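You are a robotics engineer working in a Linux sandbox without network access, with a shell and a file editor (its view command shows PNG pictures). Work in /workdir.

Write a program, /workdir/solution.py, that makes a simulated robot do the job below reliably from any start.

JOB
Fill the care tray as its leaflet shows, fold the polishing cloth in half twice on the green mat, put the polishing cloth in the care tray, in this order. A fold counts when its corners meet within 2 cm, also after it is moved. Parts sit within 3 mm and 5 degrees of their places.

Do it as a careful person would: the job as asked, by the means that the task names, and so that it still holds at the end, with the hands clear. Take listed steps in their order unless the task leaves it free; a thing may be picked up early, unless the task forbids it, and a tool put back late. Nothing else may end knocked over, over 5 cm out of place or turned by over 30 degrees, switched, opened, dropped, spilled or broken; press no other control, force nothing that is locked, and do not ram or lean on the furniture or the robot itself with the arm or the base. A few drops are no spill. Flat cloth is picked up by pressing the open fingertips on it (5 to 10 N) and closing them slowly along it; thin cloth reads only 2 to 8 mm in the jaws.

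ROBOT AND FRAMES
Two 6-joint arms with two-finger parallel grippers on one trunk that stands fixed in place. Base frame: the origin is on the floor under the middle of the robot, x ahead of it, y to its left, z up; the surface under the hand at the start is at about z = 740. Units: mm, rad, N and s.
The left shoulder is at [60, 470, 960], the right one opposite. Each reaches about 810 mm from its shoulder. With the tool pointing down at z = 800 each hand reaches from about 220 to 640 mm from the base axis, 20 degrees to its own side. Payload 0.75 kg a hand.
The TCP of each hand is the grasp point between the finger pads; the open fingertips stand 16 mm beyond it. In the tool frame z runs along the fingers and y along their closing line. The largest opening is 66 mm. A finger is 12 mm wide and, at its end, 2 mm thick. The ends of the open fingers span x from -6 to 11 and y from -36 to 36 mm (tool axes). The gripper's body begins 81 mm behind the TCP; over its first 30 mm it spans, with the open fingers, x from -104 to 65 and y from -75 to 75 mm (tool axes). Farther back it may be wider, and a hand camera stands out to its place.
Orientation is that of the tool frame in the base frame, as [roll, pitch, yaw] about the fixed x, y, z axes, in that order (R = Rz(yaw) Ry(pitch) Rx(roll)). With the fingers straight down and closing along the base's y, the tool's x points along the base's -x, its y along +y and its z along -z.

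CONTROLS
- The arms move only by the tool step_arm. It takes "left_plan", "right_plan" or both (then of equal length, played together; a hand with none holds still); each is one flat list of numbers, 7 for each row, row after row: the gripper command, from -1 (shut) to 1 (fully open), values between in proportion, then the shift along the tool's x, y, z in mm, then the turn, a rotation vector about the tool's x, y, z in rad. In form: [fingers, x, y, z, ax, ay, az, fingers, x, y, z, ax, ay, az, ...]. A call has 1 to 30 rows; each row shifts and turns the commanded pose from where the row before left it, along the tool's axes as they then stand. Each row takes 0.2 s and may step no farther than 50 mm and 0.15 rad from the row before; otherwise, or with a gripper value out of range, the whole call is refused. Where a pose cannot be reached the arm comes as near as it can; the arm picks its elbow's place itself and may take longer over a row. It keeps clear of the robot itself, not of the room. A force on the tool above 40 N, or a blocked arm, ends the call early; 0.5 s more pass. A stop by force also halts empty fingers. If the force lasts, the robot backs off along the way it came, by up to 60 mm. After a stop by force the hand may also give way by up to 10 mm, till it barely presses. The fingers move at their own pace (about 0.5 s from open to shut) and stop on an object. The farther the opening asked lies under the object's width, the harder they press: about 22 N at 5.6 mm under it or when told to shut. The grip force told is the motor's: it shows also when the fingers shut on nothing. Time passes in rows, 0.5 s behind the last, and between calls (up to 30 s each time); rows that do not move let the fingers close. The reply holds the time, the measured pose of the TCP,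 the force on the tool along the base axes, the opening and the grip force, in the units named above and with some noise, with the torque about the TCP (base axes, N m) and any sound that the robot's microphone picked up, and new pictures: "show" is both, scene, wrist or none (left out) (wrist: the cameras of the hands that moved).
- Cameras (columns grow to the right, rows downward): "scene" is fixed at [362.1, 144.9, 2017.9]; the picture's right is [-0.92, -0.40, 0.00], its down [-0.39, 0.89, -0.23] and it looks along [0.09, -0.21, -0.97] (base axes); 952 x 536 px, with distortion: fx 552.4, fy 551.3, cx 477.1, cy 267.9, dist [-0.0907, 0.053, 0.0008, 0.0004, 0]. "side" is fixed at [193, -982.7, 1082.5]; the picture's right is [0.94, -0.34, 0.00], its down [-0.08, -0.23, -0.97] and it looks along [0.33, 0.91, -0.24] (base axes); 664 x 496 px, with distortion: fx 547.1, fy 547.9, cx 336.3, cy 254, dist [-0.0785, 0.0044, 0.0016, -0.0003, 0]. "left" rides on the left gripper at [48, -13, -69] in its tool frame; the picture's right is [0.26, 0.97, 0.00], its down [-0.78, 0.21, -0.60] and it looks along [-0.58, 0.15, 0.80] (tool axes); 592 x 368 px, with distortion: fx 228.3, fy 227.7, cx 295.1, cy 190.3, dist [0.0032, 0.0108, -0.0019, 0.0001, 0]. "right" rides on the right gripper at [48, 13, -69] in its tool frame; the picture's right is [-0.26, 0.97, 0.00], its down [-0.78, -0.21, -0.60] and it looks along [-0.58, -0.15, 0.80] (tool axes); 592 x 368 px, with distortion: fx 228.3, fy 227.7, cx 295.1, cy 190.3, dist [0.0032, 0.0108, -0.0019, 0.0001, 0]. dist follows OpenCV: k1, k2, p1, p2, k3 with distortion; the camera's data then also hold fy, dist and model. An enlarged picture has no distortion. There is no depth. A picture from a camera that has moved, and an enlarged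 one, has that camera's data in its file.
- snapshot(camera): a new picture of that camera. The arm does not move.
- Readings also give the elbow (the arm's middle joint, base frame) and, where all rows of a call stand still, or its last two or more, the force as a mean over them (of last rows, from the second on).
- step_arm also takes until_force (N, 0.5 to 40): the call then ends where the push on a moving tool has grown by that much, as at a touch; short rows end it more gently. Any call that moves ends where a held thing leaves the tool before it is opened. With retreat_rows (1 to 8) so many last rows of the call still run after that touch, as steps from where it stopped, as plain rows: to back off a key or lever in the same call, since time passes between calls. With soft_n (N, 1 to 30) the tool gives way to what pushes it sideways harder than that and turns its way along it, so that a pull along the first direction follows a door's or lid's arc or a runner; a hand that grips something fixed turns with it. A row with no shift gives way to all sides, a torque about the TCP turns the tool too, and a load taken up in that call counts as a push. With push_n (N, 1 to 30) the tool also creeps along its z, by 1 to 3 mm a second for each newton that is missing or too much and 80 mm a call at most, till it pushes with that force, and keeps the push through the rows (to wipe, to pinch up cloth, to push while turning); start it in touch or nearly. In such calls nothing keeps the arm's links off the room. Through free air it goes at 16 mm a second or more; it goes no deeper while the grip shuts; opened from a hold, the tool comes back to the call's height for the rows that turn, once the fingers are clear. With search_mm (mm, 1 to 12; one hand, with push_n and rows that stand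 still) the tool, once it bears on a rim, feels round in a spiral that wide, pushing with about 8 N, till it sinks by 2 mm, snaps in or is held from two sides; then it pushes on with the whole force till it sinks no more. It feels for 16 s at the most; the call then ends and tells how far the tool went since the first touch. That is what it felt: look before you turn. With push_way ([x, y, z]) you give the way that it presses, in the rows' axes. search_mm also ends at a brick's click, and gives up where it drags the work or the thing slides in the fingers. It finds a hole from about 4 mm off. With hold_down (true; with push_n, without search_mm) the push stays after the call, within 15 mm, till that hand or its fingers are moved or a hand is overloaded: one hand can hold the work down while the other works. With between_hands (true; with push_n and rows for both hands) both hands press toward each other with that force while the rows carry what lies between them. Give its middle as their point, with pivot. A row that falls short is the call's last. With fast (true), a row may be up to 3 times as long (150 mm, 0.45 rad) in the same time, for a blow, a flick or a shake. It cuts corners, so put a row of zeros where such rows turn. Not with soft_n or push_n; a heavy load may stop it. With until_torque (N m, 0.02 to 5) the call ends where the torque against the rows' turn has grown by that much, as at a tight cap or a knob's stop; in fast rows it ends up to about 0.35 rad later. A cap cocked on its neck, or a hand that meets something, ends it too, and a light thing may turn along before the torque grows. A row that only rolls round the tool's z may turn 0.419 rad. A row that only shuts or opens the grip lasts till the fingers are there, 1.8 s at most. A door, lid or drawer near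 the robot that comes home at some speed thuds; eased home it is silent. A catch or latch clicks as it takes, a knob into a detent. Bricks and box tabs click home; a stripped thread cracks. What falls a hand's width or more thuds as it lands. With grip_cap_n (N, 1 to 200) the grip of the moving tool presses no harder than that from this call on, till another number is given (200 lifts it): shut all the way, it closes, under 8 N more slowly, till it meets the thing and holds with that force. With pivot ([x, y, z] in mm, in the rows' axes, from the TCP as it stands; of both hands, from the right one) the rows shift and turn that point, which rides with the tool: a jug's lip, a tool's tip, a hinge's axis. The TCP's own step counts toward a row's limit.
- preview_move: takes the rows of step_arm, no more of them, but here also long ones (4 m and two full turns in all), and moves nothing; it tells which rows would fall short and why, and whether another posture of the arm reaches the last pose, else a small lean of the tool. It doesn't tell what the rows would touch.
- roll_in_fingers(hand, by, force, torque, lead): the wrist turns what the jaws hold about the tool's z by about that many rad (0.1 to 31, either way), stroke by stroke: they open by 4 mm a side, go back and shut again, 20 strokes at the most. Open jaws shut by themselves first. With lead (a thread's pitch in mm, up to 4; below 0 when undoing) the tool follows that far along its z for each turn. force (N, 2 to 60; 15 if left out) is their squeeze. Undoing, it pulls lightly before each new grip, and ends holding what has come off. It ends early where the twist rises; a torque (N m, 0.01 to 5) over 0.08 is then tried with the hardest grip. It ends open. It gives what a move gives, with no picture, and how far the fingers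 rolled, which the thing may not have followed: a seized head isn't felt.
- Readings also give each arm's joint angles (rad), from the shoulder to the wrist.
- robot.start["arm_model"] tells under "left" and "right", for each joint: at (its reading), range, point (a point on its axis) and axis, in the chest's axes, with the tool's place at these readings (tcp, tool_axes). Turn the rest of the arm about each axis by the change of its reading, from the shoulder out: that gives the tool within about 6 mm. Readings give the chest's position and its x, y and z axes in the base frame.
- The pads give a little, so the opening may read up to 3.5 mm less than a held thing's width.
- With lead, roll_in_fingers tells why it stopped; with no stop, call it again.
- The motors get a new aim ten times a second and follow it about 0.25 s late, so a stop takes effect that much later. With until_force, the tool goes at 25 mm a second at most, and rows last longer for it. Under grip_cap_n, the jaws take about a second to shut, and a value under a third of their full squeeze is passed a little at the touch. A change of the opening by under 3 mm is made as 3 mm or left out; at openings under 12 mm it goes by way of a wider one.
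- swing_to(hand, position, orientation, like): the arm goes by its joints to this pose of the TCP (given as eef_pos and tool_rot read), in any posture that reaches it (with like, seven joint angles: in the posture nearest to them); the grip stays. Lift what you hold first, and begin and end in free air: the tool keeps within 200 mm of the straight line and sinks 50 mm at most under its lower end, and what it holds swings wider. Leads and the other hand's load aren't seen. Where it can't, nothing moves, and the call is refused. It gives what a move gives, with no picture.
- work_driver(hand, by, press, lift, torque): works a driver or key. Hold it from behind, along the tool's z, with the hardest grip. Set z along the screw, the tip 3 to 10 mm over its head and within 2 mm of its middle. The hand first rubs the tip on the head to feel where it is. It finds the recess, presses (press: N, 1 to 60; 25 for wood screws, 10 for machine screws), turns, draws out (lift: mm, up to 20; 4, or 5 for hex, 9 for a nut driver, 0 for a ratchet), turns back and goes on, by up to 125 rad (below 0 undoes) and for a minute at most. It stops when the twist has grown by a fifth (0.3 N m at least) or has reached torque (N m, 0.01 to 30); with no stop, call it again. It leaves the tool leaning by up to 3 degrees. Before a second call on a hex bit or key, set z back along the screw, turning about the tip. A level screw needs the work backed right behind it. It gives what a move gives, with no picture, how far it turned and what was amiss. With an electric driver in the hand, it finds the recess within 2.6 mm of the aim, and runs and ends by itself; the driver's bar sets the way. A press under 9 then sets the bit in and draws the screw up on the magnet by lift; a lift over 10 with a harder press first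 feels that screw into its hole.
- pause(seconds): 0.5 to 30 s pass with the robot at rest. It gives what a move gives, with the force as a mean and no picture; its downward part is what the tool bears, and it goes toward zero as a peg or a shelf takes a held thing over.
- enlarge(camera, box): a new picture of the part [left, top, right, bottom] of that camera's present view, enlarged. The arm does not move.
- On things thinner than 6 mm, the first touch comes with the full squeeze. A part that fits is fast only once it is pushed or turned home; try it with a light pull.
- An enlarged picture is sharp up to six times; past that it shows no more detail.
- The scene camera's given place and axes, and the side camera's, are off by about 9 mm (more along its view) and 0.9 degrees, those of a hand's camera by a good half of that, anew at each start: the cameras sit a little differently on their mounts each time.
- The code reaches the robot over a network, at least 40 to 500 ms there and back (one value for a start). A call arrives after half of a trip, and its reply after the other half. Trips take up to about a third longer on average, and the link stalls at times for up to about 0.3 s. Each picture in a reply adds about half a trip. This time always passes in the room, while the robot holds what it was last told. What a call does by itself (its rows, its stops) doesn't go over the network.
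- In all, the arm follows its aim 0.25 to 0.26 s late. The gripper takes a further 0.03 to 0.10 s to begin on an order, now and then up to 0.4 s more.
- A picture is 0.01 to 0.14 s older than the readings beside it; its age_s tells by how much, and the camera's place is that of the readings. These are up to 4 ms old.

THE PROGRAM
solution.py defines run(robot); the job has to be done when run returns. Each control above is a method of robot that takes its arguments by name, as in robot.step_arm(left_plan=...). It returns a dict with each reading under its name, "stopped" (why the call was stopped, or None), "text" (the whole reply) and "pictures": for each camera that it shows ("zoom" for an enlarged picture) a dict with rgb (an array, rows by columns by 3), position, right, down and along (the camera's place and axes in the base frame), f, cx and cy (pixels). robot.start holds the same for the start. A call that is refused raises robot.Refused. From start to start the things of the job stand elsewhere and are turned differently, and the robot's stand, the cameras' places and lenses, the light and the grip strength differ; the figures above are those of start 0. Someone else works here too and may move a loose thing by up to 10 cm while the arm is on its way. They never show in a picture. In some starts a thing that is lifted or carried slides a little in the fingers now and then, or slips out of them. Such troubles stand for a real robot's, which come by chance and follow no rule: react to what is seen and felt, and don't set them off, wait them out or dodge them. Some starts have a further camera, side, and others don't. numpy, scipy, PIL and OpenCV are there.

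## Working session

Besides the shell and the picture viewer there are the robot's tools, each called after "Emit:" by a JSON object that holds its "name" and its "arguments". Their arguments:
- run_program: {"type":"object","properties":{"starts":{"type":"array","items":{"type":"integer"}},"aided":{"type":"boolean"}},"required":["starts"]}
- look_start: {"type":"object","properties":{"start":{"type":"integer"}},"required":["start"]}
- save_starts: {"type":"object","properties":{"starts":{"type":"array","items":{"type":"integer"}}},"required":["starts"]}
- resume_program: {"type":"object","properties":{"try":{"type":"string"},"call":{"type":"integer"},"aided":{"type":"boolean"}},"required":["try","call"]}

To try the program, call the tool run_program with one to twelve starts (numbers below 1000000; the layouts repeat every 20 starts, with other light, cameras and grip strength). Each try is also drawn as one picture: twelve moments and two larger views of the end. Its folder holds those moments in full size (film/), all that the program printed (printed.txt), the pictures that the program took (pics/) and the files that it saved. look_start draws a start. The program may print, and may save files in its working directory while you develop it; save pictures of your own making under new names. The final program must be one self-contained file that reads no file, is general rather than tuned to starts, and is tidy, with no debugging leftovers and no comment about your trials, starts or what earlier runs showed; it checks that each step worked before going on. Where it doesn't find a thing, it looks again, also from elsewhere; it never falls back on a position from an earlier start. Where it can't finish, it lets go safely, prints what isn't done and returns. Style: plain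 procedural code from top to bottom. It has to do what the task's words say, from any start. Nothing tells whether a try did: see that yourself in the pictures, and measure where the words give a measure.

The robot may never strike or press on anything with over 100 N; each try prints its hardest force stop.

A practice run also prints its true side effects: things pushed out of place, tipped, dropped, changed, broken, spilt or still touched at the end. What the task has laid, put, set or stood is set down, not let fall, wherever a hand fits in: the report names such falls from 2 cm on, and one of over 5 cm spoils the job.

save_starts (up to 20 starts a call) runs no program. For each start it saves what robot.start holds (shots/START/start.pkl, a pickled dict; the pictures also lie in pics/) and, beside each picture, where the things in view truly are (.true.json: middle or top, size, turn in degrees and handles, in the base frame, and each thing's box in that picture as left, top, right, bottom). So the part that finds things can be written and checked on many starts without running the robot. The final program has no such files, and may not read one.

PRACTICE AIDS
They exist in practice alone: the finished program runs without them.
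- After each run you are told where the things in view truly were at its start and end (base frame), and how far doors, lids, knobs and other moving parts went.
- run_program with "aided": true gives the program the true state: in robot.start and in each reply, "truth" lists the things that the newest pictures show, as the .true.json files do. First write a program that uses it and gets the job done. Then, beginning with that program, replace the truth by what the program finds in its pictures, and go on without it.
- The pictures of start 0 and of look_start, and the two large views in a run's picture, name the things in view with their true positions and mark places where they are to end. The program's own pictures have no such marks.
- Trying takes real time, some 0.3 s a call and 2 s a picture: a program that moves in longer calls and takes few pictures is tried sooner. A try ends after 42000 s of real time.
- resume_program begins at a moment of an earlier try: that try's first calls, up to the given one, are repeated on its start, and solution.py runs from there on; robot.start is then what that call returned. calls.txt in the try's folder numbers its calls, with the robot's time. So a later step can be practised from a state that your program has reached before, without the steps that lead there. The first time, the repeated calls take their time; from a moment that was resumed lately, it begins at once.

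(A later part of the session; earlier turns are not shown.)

View /workdir/runs/146_start823/film.png

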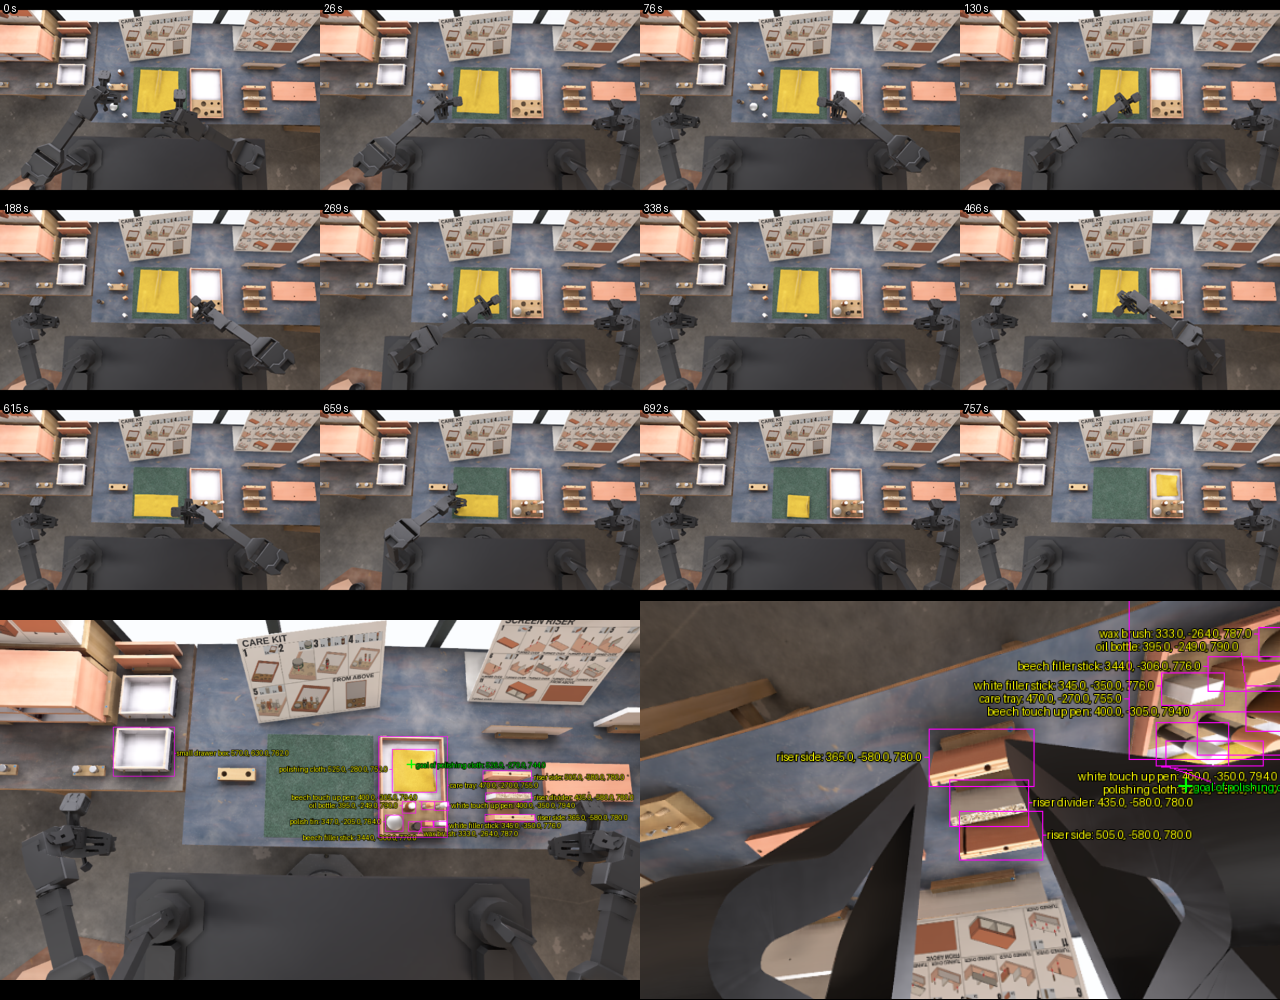

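View /workdir/runs/146_start819/film.png

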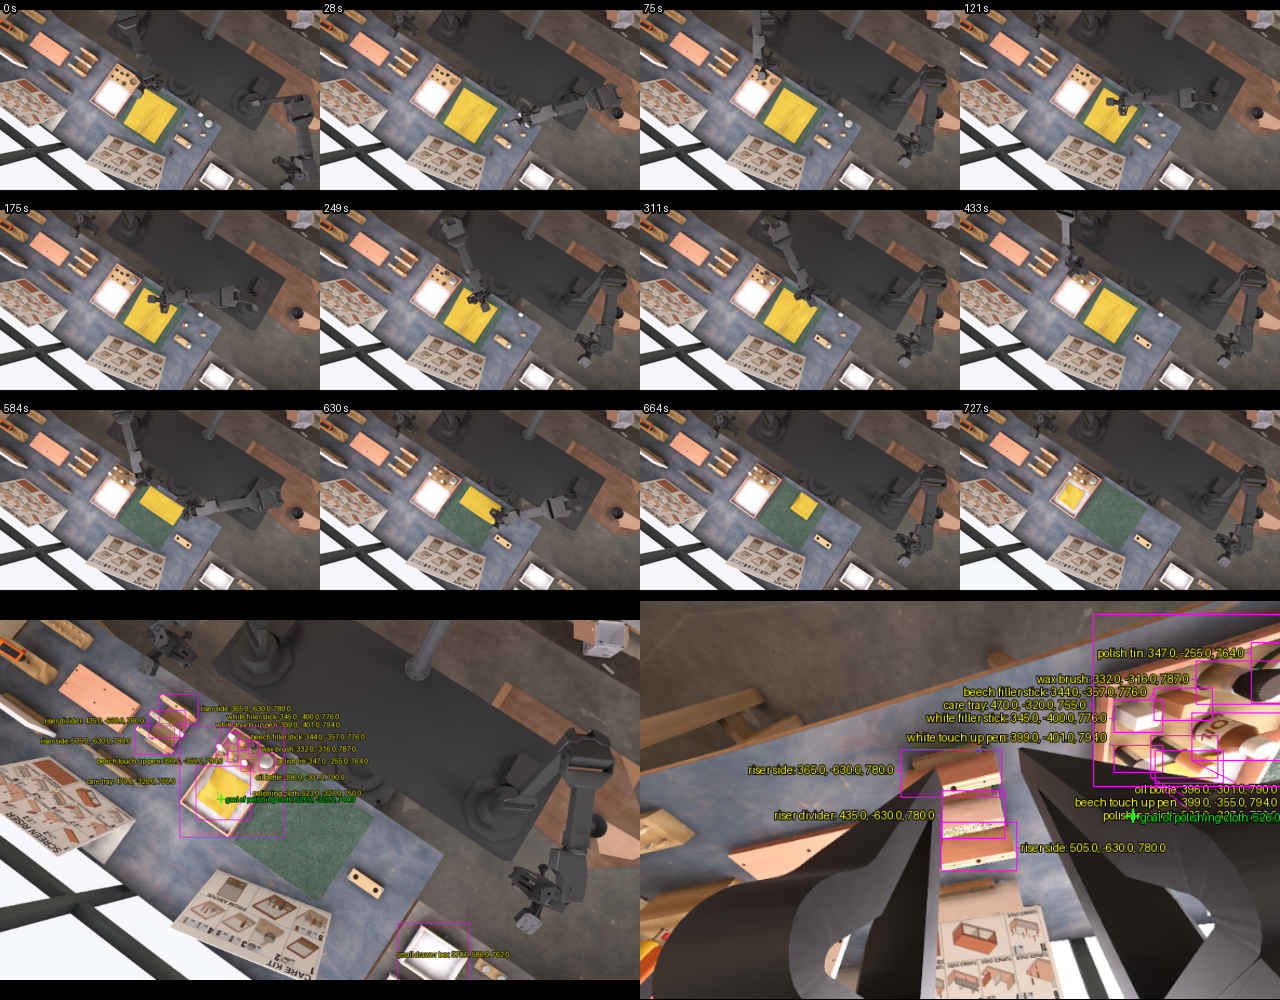

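```bash
cd /workdir && cmp solution.py cand_146.py && cmp solution.py runs/146_start823/solution.py && echo same; grep -nE "open\(|pickle|truth|\.save|imwrite|note\(|DEV|TODO|trial|run [0-9]|start [0-9]|sleep|^import|^from" solution.py; sed -n 1,560p solution.py
```

```text
same
6:import re
7:from types import SimpleNamespace
9:import cv2
10:import numpy as np
11:from scipy import ndimage
12:from scipy.spatial import cKDTree
13:from scipy.spatial.transform import Rotation
"""Fill the care tray, fold the polishing cloth twice and lay it in the tray.

Lengths are in mm. A pose is a 4 x 4 matrix in the base frame. A hand's pose is that of its
tip frame: the tool's axes, with the origin midway between the two fingertips.
"""
import re
from types import SimpleNamespace

import cv2
import numpy as np
from scipy import ndimage
from scipy.spatial import cKDTree
from scipy.spatial.transform import Rotation

HANDS = ("left", "right")
SIDE = {"left": 1, "right": -1}
UP = np.array([0.0, 0.0, 1.0])
ANY_TURN = np.radians(np.arange(0, 360, 15))

# The robot.
TIP = np.array([3.8, 0.0, 16.0])            # the tip frame's origin, from the TCP
OPEN = 66.0
TRUNK_FRONT = 190.0                         # a wrist has to stay ahead of this
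HAND_BODY = [((-30, 30), (-75, 75), (-97, -108)),               # x, y and z ranges of the fingers' rail,
             ((38, 66), (-32, 32), (-76, -100)),                # the camera
             ((-110, -30), (-40, 40), (-112, -123))]            # and the motor
FINGER = [(0, -5, 5, 0, 2), (-43, -22, 15, 4.5, 23), (-52, -26, 21, 5, 27),     # sections: z, x range, y range
          (-64, -30, 24, 6, 27), (-97, -25, 15, 8, 27)]
MOVING_JOINTS = [0, 1, 3, 4, 5, 6]
FRICTION = np.radians([0.14, 0.05, 0.42, 0.18, 0.22, 0.18])     # how far a joint trails its aim,
LOAD_FRICTION = np.radians([0.0, 0.48, 0.0, 0.0, 0.0, 0.0])     # how much more for a lever of 300 mm,
DROOP = np.radians([0.0, 0.62, 0.53, 0.4, 0.4, 0.0])            # and its sag for that lever

# The bench. Heights count from the bench top, places in the tray from the tray's middle.
BENCH_Z = 740.0
MAT_HALF, MAT_TOP, CLOTH_TOP = (175.0, 180.0), 2.0, 3.6
TRAY_HALF, TRAY_TOP, TRAY_FLOOR, TRAY_WALL = (165.0, 106.0), 30.0, 4.0, 6.0
INSERT_TOP, INSERT_END, HOLE_DEPTH = 22.0, -48.0, 16.0
BAY_MIDDLE = 56.0
CLEARANCE = 0.7

# The cloth.
CLOTH_SIZE = 288.0
ENDS = {"left": [0, 3], "right": [1, 2]}    # the near and the far corner on each side
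PINCH_INSET = 22.0                          # how far inside its side edges the flat cloth is pinched
PINCH_AHEAD = 2.3                           # and how far beyond its middle, as the fingers close toward the robot
PINCH_OPENINGS = (38.5, 41.0, 46.0)
LAYER = 0.7                                 # the thickness of a layer of cloth under a fingertip
SCOOP_DEPTHS = {2: 35.5, 4: 38.0}           # how far inside their edge so many layers are pinned for a scoop
SCOOP_OPENING = 52.0
TIP_CLEAR = 6.0                             # a fingertip that high over the mat is off the cloth
NEAREST_CREASE = 322.0                      # the first crease lies at least that far ahead of the robot
FIRST_FOLD = [                              # the hands' way over the mat: x, height, tilt in degrees, slack
    (10, 155, 0, 0), (0, 125, 10, 0), (-60, 75, 26, 0), (-110, 30, 32, 0), (-145, 12, 32, 0), (-145, 12, 32, 4),
    (-150, 130, 0, -10)]

# The parts, in the leaflet's order. Round ones are stacks of (colour, from height, to height,
# lower radius, upper radius); the sticks are boxes. "hole" is the place shown on the leaflet,
# "width" what goes into that hole, and "grips" the heights at which the fingertips may hold.
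# The shiny tin shows other colours when it has "fallen" over.
PARTS = {
    "polish tin": dict(hole=(-121, 66), width=50, height=36, grips=(31,), fallen=("lit green", "white", "grey"), stack=[
        ("green", 0, 26, 25, 25), ("grey", 26, 35, 25.5, 25.5), ("white", 35, 35.1, 25.5, 25.5)]),
    "wax brush": dict(hole=(-136, 4), width=24, height=82, grips=(34, 50), stack=[
        ("wood", 0, 30, 10.8, 12), ("wood", 30, 44, 12, 11), ("grey", 44, 56, 11, 11),
        ("black", 56, 76, 10, 13.3), ("black", 76, 82, 13.3, 10.5)]),
    "oil bottle": dict(hole=(-73, 20), width=32, height=88.4, grips=(42, 54), stack=[
        ("amber", 0, 3, 14.5, 16), ("amber", 3, 60, 16, 16), ("amber", 60, 72, 16, 9.5),
        ("white", 72, 87.4, 9.7, 9.7), ("white", 87.4, 88.4, 9.7, 8.7)]),
    "beech pen": dict(hole=(-69, -35), width=16, height=96, grips=(48, 74), stack=[
        ("labelled", 0, 62, 8, 8), ("beech", 62, 94.5, 8.5, 8.5), ("beech", 94.5, 96, 8.5, 7.6)]),
    "white pen": dict(hole=(-69, -80), width=16, height=96, grips=(48, 74), stack=[
        ("labelled", 0, 62, 8, 8), ("white", 62, 94.5, 8.5, 8.5), ("white", 94.5, 96, 8.5, 7.6)]),
    "beech stick": dict(hole=(-124, -36), box=(8, 12), width=24, height=60, grips=(40, 51), colour="beech"),
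    "white stick": dict(hole=(-124, -80), box=(8, 12), width=24, height=60, grips=(40, 51), colour="white"),
}
STAND = dict(box=(20, 60), height=22, colour="wood")

# Colours as (brightness, red over green, blue over green) in logs, against the mat, and their spread.
COLOURS = {
    "white": ((0.38, 0.24, 0.07), (0.2, 0.05, 0.06)), "beech": ((0.16, 0.56, -0.19), (0.26, 0.085, 0.08)),
    "amber": ((-0.25, 0.64, -0.25), (0.2, 0.11, 0.18)), "wood": ((0.1, 0.4, -0.17), (0.26, 0.045, 0.06)),
    "black": ((-0.36, 0.32, 0.05), (0.25, 0.05, 0.06)), "green": ((-0.28, -0.11, -0.05), (0.18, 0.1, 0.07)),
    "lit green": ((0.14, -0.14, -0.14), (0.28, 0.075, 0.075)),
}

# Where the unknowns lie in the vector that the pictures refine. The first four are the mat's x, y, z and yaw.
TRAY, SCENE = slice(4, 7), slice(7, 13)
ARM = {"left": slice(13, 37), "right": slice(37, 61)}
UNKNOWNS = 61
SLACK_SPREAD = np.r_[[0.5] * 3, np.radians([0.12] * 3)]


class Stuck(Exception):
    """The job cannot go on."""


class Setback(Exception):
    """A step did not work: lift the hands, look again and repeat it."""


# ---------------------------------------------------------------- geometry

def turn(vector):
    return cv2.Rodrigues(np.asarray(vector, float))[0]


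def turn_of(matrix):
    return Rotation.from_matrix(matrix).as_rotvec()


def frame(place, axes=None):
    pose = np.eye(4)
    pose[:3, 3] = place
    if axes is not None:
        pose[:3, :3] = axes
    return pose


def carry(pose, points):
    return np.asarray(points, float) @ pose[:3, :3].T + pose[:3, 3]


def shifted(pose, shift):
    return frame(pose[:3, 3] + shift, pose[:3, :3])


def nudged(pose, twist):
    return frame(pose[:3, 3] + twist[:3], turn(twist[3:]) @ pose[:3, :3])


def difference(pose, start):
    return np.r_[pose[:3, 3] - start[:3, 3], turn_of(pose[:3, :3] @ start[:3, :3].T)]


def heading(angle):
    return np.array([np.cos(angle), np.sin(angle), 0.0])


def bearing(vector):
    return np.arctan2(vector[1], vector[0])


def wrap(angle, period=2 * np.pi):
    return (angle + period / 2) % period - period / 2


def unit(vectors):
    return vectors / (np.linalg.norm(vectors, axis=-1, keepdims=True) + 1e-12)


def squared_up(matrix):
    u, _, v = np.linalg.svd(matrix)
    return u @ v


def hand_axes(yaw, lean=0.0, side_lean=0.0):
    """Fingers down, the camera looking toward yaw; a lean swings the fingertips that way."""
    return turn(UP * yaw) @ turn([side_lean, 0, 0]) @ turn([0, -lean, 0]) @ np.diag([-1.0, 1.0, -1.0])


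# ---------------------------------------------------------------- the arms

def make_arm(start, hand):
    model = start["arm_model"][hand]
    chest = frame(start["chest position"], squared_up(np.array(start["chest axes"]).T))
    tool = chest @ frame(model["tcp"], squared_up(np.array(model["tool_axes"]).T))
    points = carry(chest, model["point"])[MOVING_JOINTS]
    return SimpleNamespace(
        at=np.array(model["at"])[MOVING_JOINTS], limits=np.array(model["range"])[MOVING_JOINTS],
        points=points, axes=unit(np.array(model["axis"])[MOVING_JOINTS] @ chest[:3, :3].T),
        tip=tool @ frame(TIP), shoulder=points[1], lead=np.zeros(6), gap=OPEN, lens=None, last_look=None,
        holds=None, held=None, load=0.0, trail=[], barred=[])


def chain(arm, joints):
    """The tip's pose at these joint angles, with each joint's point and axis."""
    pose, points, axes = np.eye(4), [], []
    for point, axis, angle in zip(arm.points, arm.axes, joints - arm.at):
        points.append(carry(pose, point))
        axes.append(pose[:3, :3] @ axis)
        rotation = turn(axis * angle)
        pose = pose @ frame(point - rotation @ point, rotation)
    return pose @ arm.tip, np.array(points), np.array(axes)


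def joint_twists(pose, points, axes):
    return np.vstack([np.cross(axes, pose[:3, 3] - points).T, axes.T])


def levers(pose, points, axes):
    """The lever of the weight about each joint, in units of 300 mm."""
    weights = np.array([points[4]] * 3 + [pose[:3, 3]] * 3)
    return (np.cross(weights - points, -UP) * axes).sum(1) / 300


def solve_joints(arm, goal, joints, true_pose=None):
    scale = np.array([1, 1, 1, 200, 200, 200.0])
    for _ in range(25):
        pose, points, axes = chain(arm, joints)
        error = difference(goal, true_pose(joints) if true_pose else pose) * scale
        if np.abs(error).max() < 0.01:
            break
        twists = joint_twists(pose, points, axes) * scale[:, None]
        step = np.linalg.solve(twists.T @ twists + 25 * np.eye(6), twists.T @ error)
        joints = joints + step * min(1, 0.4 / np.abs(step).max())
    return joints


def read_pose(w, hand):
    axes = Rotation.from_euler("xyz", w.reading[hand + "_tool_rot"]).as_matrix()
    return frame(w.reading[hand + "_eef_pos"], axes) @ frame(TIP)


def read_joints(w, hand):
    return solve_joints(w.arms[hand], read_pose(w, hand), np.array(w.reading[hand + "_joint angles"])[MOVING_JOINTS])


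def true_pose(w, hand, joints=None):
    """Where the tip really is at these readings, by the errors that the pictures have shown."""
    arm, errors = w.arms[hand], w.state[ARM[hand]]
    joints = read_joints(w, hand) if joints is None else joints
    bend = np.r_[0, errors[6:8], 0, errors[8], 0] * levers(*chain(arm, joints))
    pose = shifted(chain(arm, joints + errors[:6] + bend)[0], errors[9:12])
    return nudged(pose @ nudged(np.eye(4), errors[12:18]), errors[18:24])


def error_twists(w, hand, joints):
    """How the tip's true pose changes with each of that arm's errors."""
    pose, points, axes = chain(w.arms[hand], joints)
    twists = joint_twists(pose, points, axes)
    bends = (twists * levers(pose, points, axes))[:, [1, 2, 4]]
    return np.hstack([twists, bends, np.eye(6)[:, :3], np.kron(np.eye(2), pose[:3, :3]), np.eye(6)])


def reach_to_spare(w, hand, pose, twisted=False):
    """How far the arm is from being stretched out at this pose; -1 if its wrist could not take it.

    The forearm may roll by more than a right angle only if `twisted` allows it."""
    arm = w.arms[hand]
    if any(np.linalg.norm(difference(pose, barred) * [1, 1, 0, 250, 250, 250]) < 60 for barred in arm.barred):
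        return -1
    upper, fore, tool = np.linalg.norm(np.diff(np.vstack([arm.points[[1, 2, 4]], arm.tip[:3, 3]]), axis=0), axis=1)
    to_wrist = pose[:3, 3] - tool * pose[:3, 2] - arm.shoulder
    span, out = np.linalg.norm(to_wrist), heading(bearing(to_wrist))
    if not 190 < span < upper + fore or to_wrist @ out < 150 or to_wrist[0] + arm.shoulder[0] < TRUNK_FRONT:
        return -1
    slope = np.arcsin(to_wrist[2] / span) - np.arccos((span ** 2 + fore ** 2 - upper ** 2) / (2 * span * fore))
    forearm = out * np.cos(slope) + UP * np.sin(slope)
    hinge, bend = unit(np.cross(forearm, pose[:3, 2])), np.arccos(forearm @ pose[:3, 2])
    least_bend, least_hinge = (0.2, -0.9) if twisted else (0.3, 0)
    fits = least_bend < bend < 1.9 and hinge @ np.cross(UP, out) > least_hinge and hinge @ pose[:3, 1] > -0.88
    return upper + fore - span if fits else -1


def within_reach(w, hand, pose):
    return reach_to_spare(w, hand, pose) > 12


def call(w, control, **arguments):
    reply = getattr(w.robot, control)(**arguments)
    if "left_eef_pos" in reply:
        w.reading = reply
    return reply


def aim_of(arm, joints, lead):
    """The TCP pose to ask for so that the soft joints come to rest at these angles."""
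    return chain(arm, joints + lead - DROOP * levers(*chain(arm, joints)))[0] @ frame(-TIP)


def friction(arm, joints):
    return FRICTION + LOAD_FRICTION * np.abs(levers(*chain(arm, joints)))


def joints_for(w, hand, pose, near):
    return solve_joints(w.arms[hand], pose, near, lambda angles: true_pose(w, hand, angles))


def plan_rows(w, hand, poses, gaps, presses):
    """Rows that lead the tip through these true poses; for each, the joints' aim and their run one way.

    In free air each joint is aimed ahead by its friction. A pressing hand would only skid from that."""
    arm, joints, rows, states = w.arms[hand], read_joints(w, hand), [], []
    lead, run = arm.lead, np.zeros(6)
    aim = aim_of(arm, joints, lead)
    for pose, gap in zip(poses, gaps):
        following = joints_for(w, hand, pose, joints)
        change, band = following - joints, friction(arm, following)
        lead = lead if presses else np.clip(lead + 3 * change, -band, band)
        run = np.where(run * change < 0, change, run + change)
        step = np.linalg.inv(aim) @ aim_of(arm, following, lead)
        shift, rotation = step[:3, 3], turn_of(step[:3, :3])
        share = min(1, 49 / (np.linalg.norm(shift) + 1e-9), 0.148 / (np.linalg.norm(rotation) + 1e-9))
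        rows += [float(value) for value in (2 * gap / OPEN - 1, *(shift * share), *(rotation * share))]
        aim, joints = aim @ frame(shift * share, turn(rotation * share)), following
        states.append((joints + lead, run, float(gap)))
    return rows, states


def note_lead(w, hand, aimed, run):
    """A joint that has been running trails its aim by its friction; one that stuck, by what is read."""
    joints = read_joints(w, hand)
    band = friction(w.arms[hand], joints)
    stuck = np.clip(aimed - joints, -1.5 * band, 1.5 * band)
    w.arms[hand].lead = np.where(np.abs(run) > 0.7 * band + np.radians(0.3), np.sign(run) * band, stuck)


def check_grip(w, hand):
    arm = w.arms[hand]
    if w.reading[hand + "_finger_gap"] < 0.4 * arm.load:
        name, arm.holds, arm.load = arm.holds, None, 0.0
        if name:
            w.parts[name] = frame([*(true_pose(w, hand) @ arm.held)[:2, 3], bench_z(w)])
        raise Setback(f"the {name or 'cloth'} slipped out of the {hand} hand")


def play(w, tracks, gaps=None, **options):
    """Move through the poses of each hand's track, one a row. Returns whether a touch ended the move.

    A call that presses begins with a few still rows, in which the push builds up."""
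    count, done, presses = len(next(iter(tracks.values()))), 0, "push_n" in options
    gaps = {hand: np.broadcast_to((gaps or {}).get(hand, w.arms[hand].gap), count) for hand in tracks}
    while done < count:
        size = count - done if count - done <= 30 else min(30, (count - done + 1) // 2)
        rows = ([done] * 4 * presses + list(range(done, done + size)))[:30]
        plans = {hand: plan_rows(w, hand, [track[k] for k in rows], gaps[hand][rows], presses)
                 for hand, track in tracks.items()}
        reply = call(w, "step_arm", show="none", **{hand + "_plan": plans[hand][0] for hand in plans}, **options)
        stopped, short = reply["stopped"], re.search(r"out of reach.*?row (\d+)", reply["text"])
        row = re.search(r"row (\d+)", stopped or "") or short
        last = int(np.clip(int(row[1]) if row else len(rows), 1, len(rows))) - 1
        for hand, (_, states) in plans.items():
            aimed, run, w.arms[hand].gap = states[last]
            w.arms[hand].trail += tracks[hand][done:rows[last] + 1]
            note_lead(w, hand, aimed, run)
        for hand in tracks:
            check_grip(w, hand)
        if stopped and "left the tool" not in stopped and not presses:
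            if "until_force" in options:
                return True
            raise Setback(stopped)
        done = rows[last] + 1
        for hand in tracks if short and done == count else ():
            if np.linalg.norm((true_pose(w, hand) - tracks[hand][-1])[:3, 3]) > 15:
                w.arms[hand].barred.append(tracks[hand][-1])
                raise Setback(f"a pose was out of the {hand} hand's reach")
    return False


def glide(w, paths, stride=30.0, gaps=None, **options):
    """Go along straight pieces through each hand's list of poses, easing in and out."""
    paths = {hand: [true_pose(w, hand)] + list(poses) for hand, poses in paths.items()}
    steps = {hand: [difference(b, a) for a, b in zip(poses, poses[1:])] for hand, poses in paths.items()}
    lengths = np.max([[max(np.linalg.norm(step[:3]) / stride, np.linalg.norm(step[3:]) / 0.1, 1e-6) for step in own]
                      for own in steps.values()], axis=0)
    marks = np.r_[0, np.cumsum(lengths)]
    pace = np.ones(int(np.ceil(marks[-1])) + (2 if marks[-1] > 1.5 else 0))
    pace[[0, -1]] = 0.4
    along = np.cumsum(pace) / pace.sum() * marks[-1]
    pieces = np.clip(np.searchsorted(marks, along) - 1, 0, len(lengths) - 1)
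    shares = (along - marks[pieces]) / lengths[pieces]
    tracks = {hand: [nudged(paths[hand][k], steps[hand][k] * share) for k, share in zip(pieces, shares)]
              for hand in paths}
    return play(w, tracks, gaps, **options)


def set_gap(w, gaps, **options):
    """Take each hand's fingers through its list of openings, one a row, while the arms stand still."""
    plans = {hand + "_plan": [float(value) for gap in series for value in (2 * gap / OPEN - 1, 0, 0, 0, 0, 0, 0)]
             for hand, series in gaps.items()}
    if call(w, "step_arm", show="none", **plans, **options)["stopped"]:
        call(w, "step_arm", show="none", **{name: plan[-7:] * 3 for name, plan in plans.items()})
    for hand, series in gaps.items():
        w.arms[hand].gap, w.arms[hand].load = float(series[-1]), 0.0


def park_pose(w, hand):
    return frame(w.arms[hand].shoulder + [200, 110 * SIDE[hand], 30], hand_axes(0.0))


# ---------------------------------------------------------------- cameras

def make_view(picture, name):
    """A picture with its lens, in log colours. Its pose has the axes right, down and along."""
    axes = squared_up(np.array([picture["right"], picture["down"], picture["along"]]).T)
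    rgb = np.ascontiguousarray(picture["rgb"][:, :, :3])
    log = np.log(cv2.GaussianBlur(rgb.astype(np.float32), (0, 0), 0.7) + 12)
    red, green, blue = np.moveaxis(log, -1, 0)
    return SimpleNamespace(
        name=name, told=frame(picture["position"], axes), pose=None, joints=None,
        focal=np.array([picture["f"], picture.get("fy", picture["f"])]),
        centre=np.array([picture["cx"], picture["cy"]]), dist=np.array(picture.get("dist", np.zeros(5)), float),
        size=np.array(rgb.shape[1::-1]), hidden=np.zeros(rgb.shape[:2], bool),
        log=log, tint=np.stack([0.6 * green, red - green, blue - green], -1), likeness={})


def project(view, points):
    local = (np.asarray(points, float) - view.pose[:3, 3]) @ view.pose[:3, :3]
    x, y = np.moveaxis(local[..., :2] / np.maximum(local[..., 2:], 1e-3), -1, 0)
    k1, k2, p1, p2, k3 = view.dist
    r = np.minimum(x * x + y * y, 4)
    stretch = 1 + r * (k1 + r * (k2 + r * k3))
    bent = [x * stretch + 2 * p1 * x * y + p2 * (r + 2 * x * x), y * stretch + 2 * p2 * x * y + p1 * (r + 2 * y * y)]
    return np.stack(bent, -1) * view.focal + view.centre


def sample(image, pixels):
    """The image's values at these pixels; NaN outside it."""
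    flat = np.clip(pixels, -9, 9999).astype(np.float32).reshape(-1, 2)
    padded = np.resize(flat, (len(flat) // 1000 + 1, 1000, 2))
    values = cv2.remap(image.astype(np.float32, copy=False), padded, None, cv2.INTER_LINEAR,
                       borderMode=cv2.BORDER_CONSTANT, borderValue=(np.nan,) * 4)
    return values.reshape((-1,) + image.shape[2:])[:len(flat)].reshape(pixels.shape[:-1] + image.shape[2:])


def hide(view, points, margin=2):
    """Mark the pixels that a convex body with these corners covers."""
    depth = (points - view.pose[:3, 3]) @ view.pose[:3, 2] - 5
    near, far = points[depth < 0], points[depth >= 0]
    if len(far) < 3:
        return
    share = depth[depth >= 0, None] / (depth[depth >= 0, None] - depth[depth < 0])
    cut = (far[:, None] + share[..., None] * (near - far[:, None])).reshape(-1, 3)
    outline = cv2.convexHull(np.clip(project(view, np.vstack([far, cut])), -2e4, 2e4).round().astype(np.int32))
    mask = cv2.fillConvexPoly(np.zeros(view.hidden.shape, np.uint8), outline, 1)
    view.hidden |= cv2.dilate(mask, np.ones((2 * margin + 1,) * 2, np.uint8)) > 0


def finger_blocks(gap):
    """The corners of the convex pieces of both fingers, in the tip frame."""
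    rings = [np.array([(x, gap / 2 + y, z) for x in ranges[:2] for y in ranges[2:]]) for z, *ranges in FINGER]
    return [np.vstack(pair) * [1, side, 1] for side in (1, -1) for pair in zip(rings, rings[1:])]


def place_view(w, view):
    if view.name == "scene":
        view.pose = nudged(view.told, w.state[SCENE])
    else:
        view.pose = true_pose(w, view.name, view.joints) @ w.arms[view.name].lens


def loosen(w, hand, kept):
    """Keep only this share of the arm's passing error, which the model of its joints leaves out."""
    slack = np.arange(UNKNOWNS)[ARM[hand]][18:]
    w.state[slack] *= kept
    w.spread[slack] *= kept
    w.spread[:, slack] *= kept
    w.spread[slack, slack] += (1 - kept ** 2) * SLACK_SPREAD ** 2


def look(w, name, around=None):
    """A new picture from that camera; enlarged on the points `around`, if given."""
    if around is None:
        view = make_view(call(w, "snapshot", camera=name)["pictures"][name], name)
    else:
        whole = w.lenses[name]
        whole.joints = None
        place_view(w, whole)
        pixels, size = project(whole, around), whole.size
        half = size / 2 * np.clip((np.ptp(pixels, axis=0) / size).max(), 1 / 6, 0.9)
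        middle = np.clip((pixels.min(0) + pixels.max(0)) / 2, half, size - half)
        box = [float(value) for value in np.r_[middle - half, middle + half]]
        view = make_view(call(w, "enlarge", camera=name, box=box)["pictures"]["zoom"], name)
    if name == "scene":
        place_view(w, view)
        return view
    arm, view.joints = w.arms[name], read_joints(w, name)
    pose = chain(arm, view.joints)[0]
    if arm.last_look is not None:
        travel = difference(pose, arm.last_look)
        loosen(w, name, np.exp(-np.linalg.norm(travel[:3]) / 150 - np.linalg.norm(travel[3:]) - 0.01))
    arm.last_look = pose
    place_view(w, view)
    for block in finger_blocks(w.reading[name + "_finger_gap"]):
        hide(view, carry(view.pose @ np.linalg.inv(arm.lens), block), int(2 + view.focal[0] / 200))
    return view


# ---------------------------------------------------------------- edges
# An outline is an array of rows: a point on an edge, the way along the edge, the way inward.

def straight(start, end, inward, count):
    start, end = np.array(start, float), np.array(end, float)
    points = start + (end - start) * ((np.arange(count) + 1) / (count + 1))[:, None]
    return np.stack(np.broadcast_arrays(points, unit(end - start), np.array(inward, float)), 1)


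def oblong(middle, half, count):
    corners = np.array(middle, float) + np.array([(1, 1, 0), (-1, 1, 0), (-1, -1, 0), (1, -1, 0)]) * [*half, 0]
    sides = zip(corners, np.roll(corners, -1, 0))
    return np.vstack([straight(a, b, np.cross(UP, unit(b - a)), count) for a, b in sides])


def ring(middle, radius, count):
    outward = np.array([heading(angle) for angle in np.arange(count) * 2 * np.pi / count])
    return np.stack([middle + radius * outward, np.cross(UP, outward), -outward], 1)


def carry_outline(pose, outline):
    return outline @ pose[:3, :3].T + np.array([1, 0, 0])[:, None] * pose[:3, 3]


def find_edges(view, shade, outline, reach, least):
    """Search across an outline for the largest rise of `shade` toward its inside.

    A shade of several channels is searched for the largest change. Returns the pixels found,
    the normals there, and which rows were found and which could be seen at all."""
    points = outline[:, 0]
    pixels = project(view, points)
    along = unit(project(view, points + 0.1 * outline[:, 1]) - pixels)
    normals = along[:, ::-1] * [-1, 1]
    normals *= np.sign(((project(view, points + 0.1 * outline[:, 2]) - pixels) * normals).sum(1))[:, None]
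    width = 4 + int(min(reach, 16) / 4)
    offsets = np.arange(-int(2 * reach) - width, int(2 * reach) + width + 1) / 2
    line = pixels[:, None] + offsets[:, None] * normals[:, None]
    masked = np.where(view.hidden.reshape(view.hidden.shape + (1,) * (shade.ndim - 2)), np.float32(np.nan), shade)
    profile = sum(sample(masked, line + k * along[:, None]) for k in (-1, 0, 1)) / 3
    taps = np.arange(-width, width + 1)
    kernel = taps * np.exp(-2.0 * (taps / width) ** 2)
    rise = np.lib.stride_tricks.sliding_window_view(profile, len(kernel), axis=1) @ (kernel / kernel[taps > 0].sum())
    rise = np.nan_to_num(np.linalg.norm(rise, axis=2) if rise.ndim == 3 else rise, nan=-9)
    rows, best = np.arange(len(points)), np.clip(rise.argmax(1), 1, rise.shape[1] - 2)
    before, peak, after = (rise[rows, best + k] for k in (-1, 0, 1))
    visible = (rise[:, rise.shape[1] // 2] > -9) & ((points - view.pose[:3, 3]) @ view.pose[:3, 2] > 20)
    found = (peak > least) & (peak >= np.maximum(before, after)) & (np.minimum(before, after) > -9)
    across = offsets[best + width] + 0.25 * (before - after) / np.minimum(before - 2 * peak + after, -1e-9) * found
    return pixels + across[:, None] * normals, normals, found, visible


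def edge_slopes(view, points, normals):
    """How many pixels an edge moves across itself for each mm that its point moves."""
    pixels = project(view, points)
    return np.stack([((project(view, points + 0.1 * axis) - pixels) * normals).sum(1) for axis in np.eye(3)], 1) * 10


def twist_slopes(slopes, points, origin):
    return np.hstack([slopes, np.cross(points - origin, slopes)])


def robust_step(slopes, misses, scale, stiffness, offset):
    """One Gauss-Newton step that gives little weight to large misses, and the new stiffness."""
    weights = 1 / (1 + (misses / scale) ** 2) ** 2 / max(scale, 0.8) ** 2
    stiffer = stiffness + slopes.T @ (slopes * weights[:, None])
    return np.linalg.solve(stiffer, slopes.T @ (weights * misses) - stiffness @ offset), stiffer


def reaches(first):
    """Search widths in pixels, shrinking from the first one."""
    return [first * 0.6 ** k for k in range(12) if first * 0.6 ** k > 3] + [3, 2]


# ---------------------------------------------------------------- calibration on mat and tray

def bench_z(w):
    return w.state[2]


def mat_pose(w):
    return frame(w.state[:3], turn(UP * w.state[3]))
```

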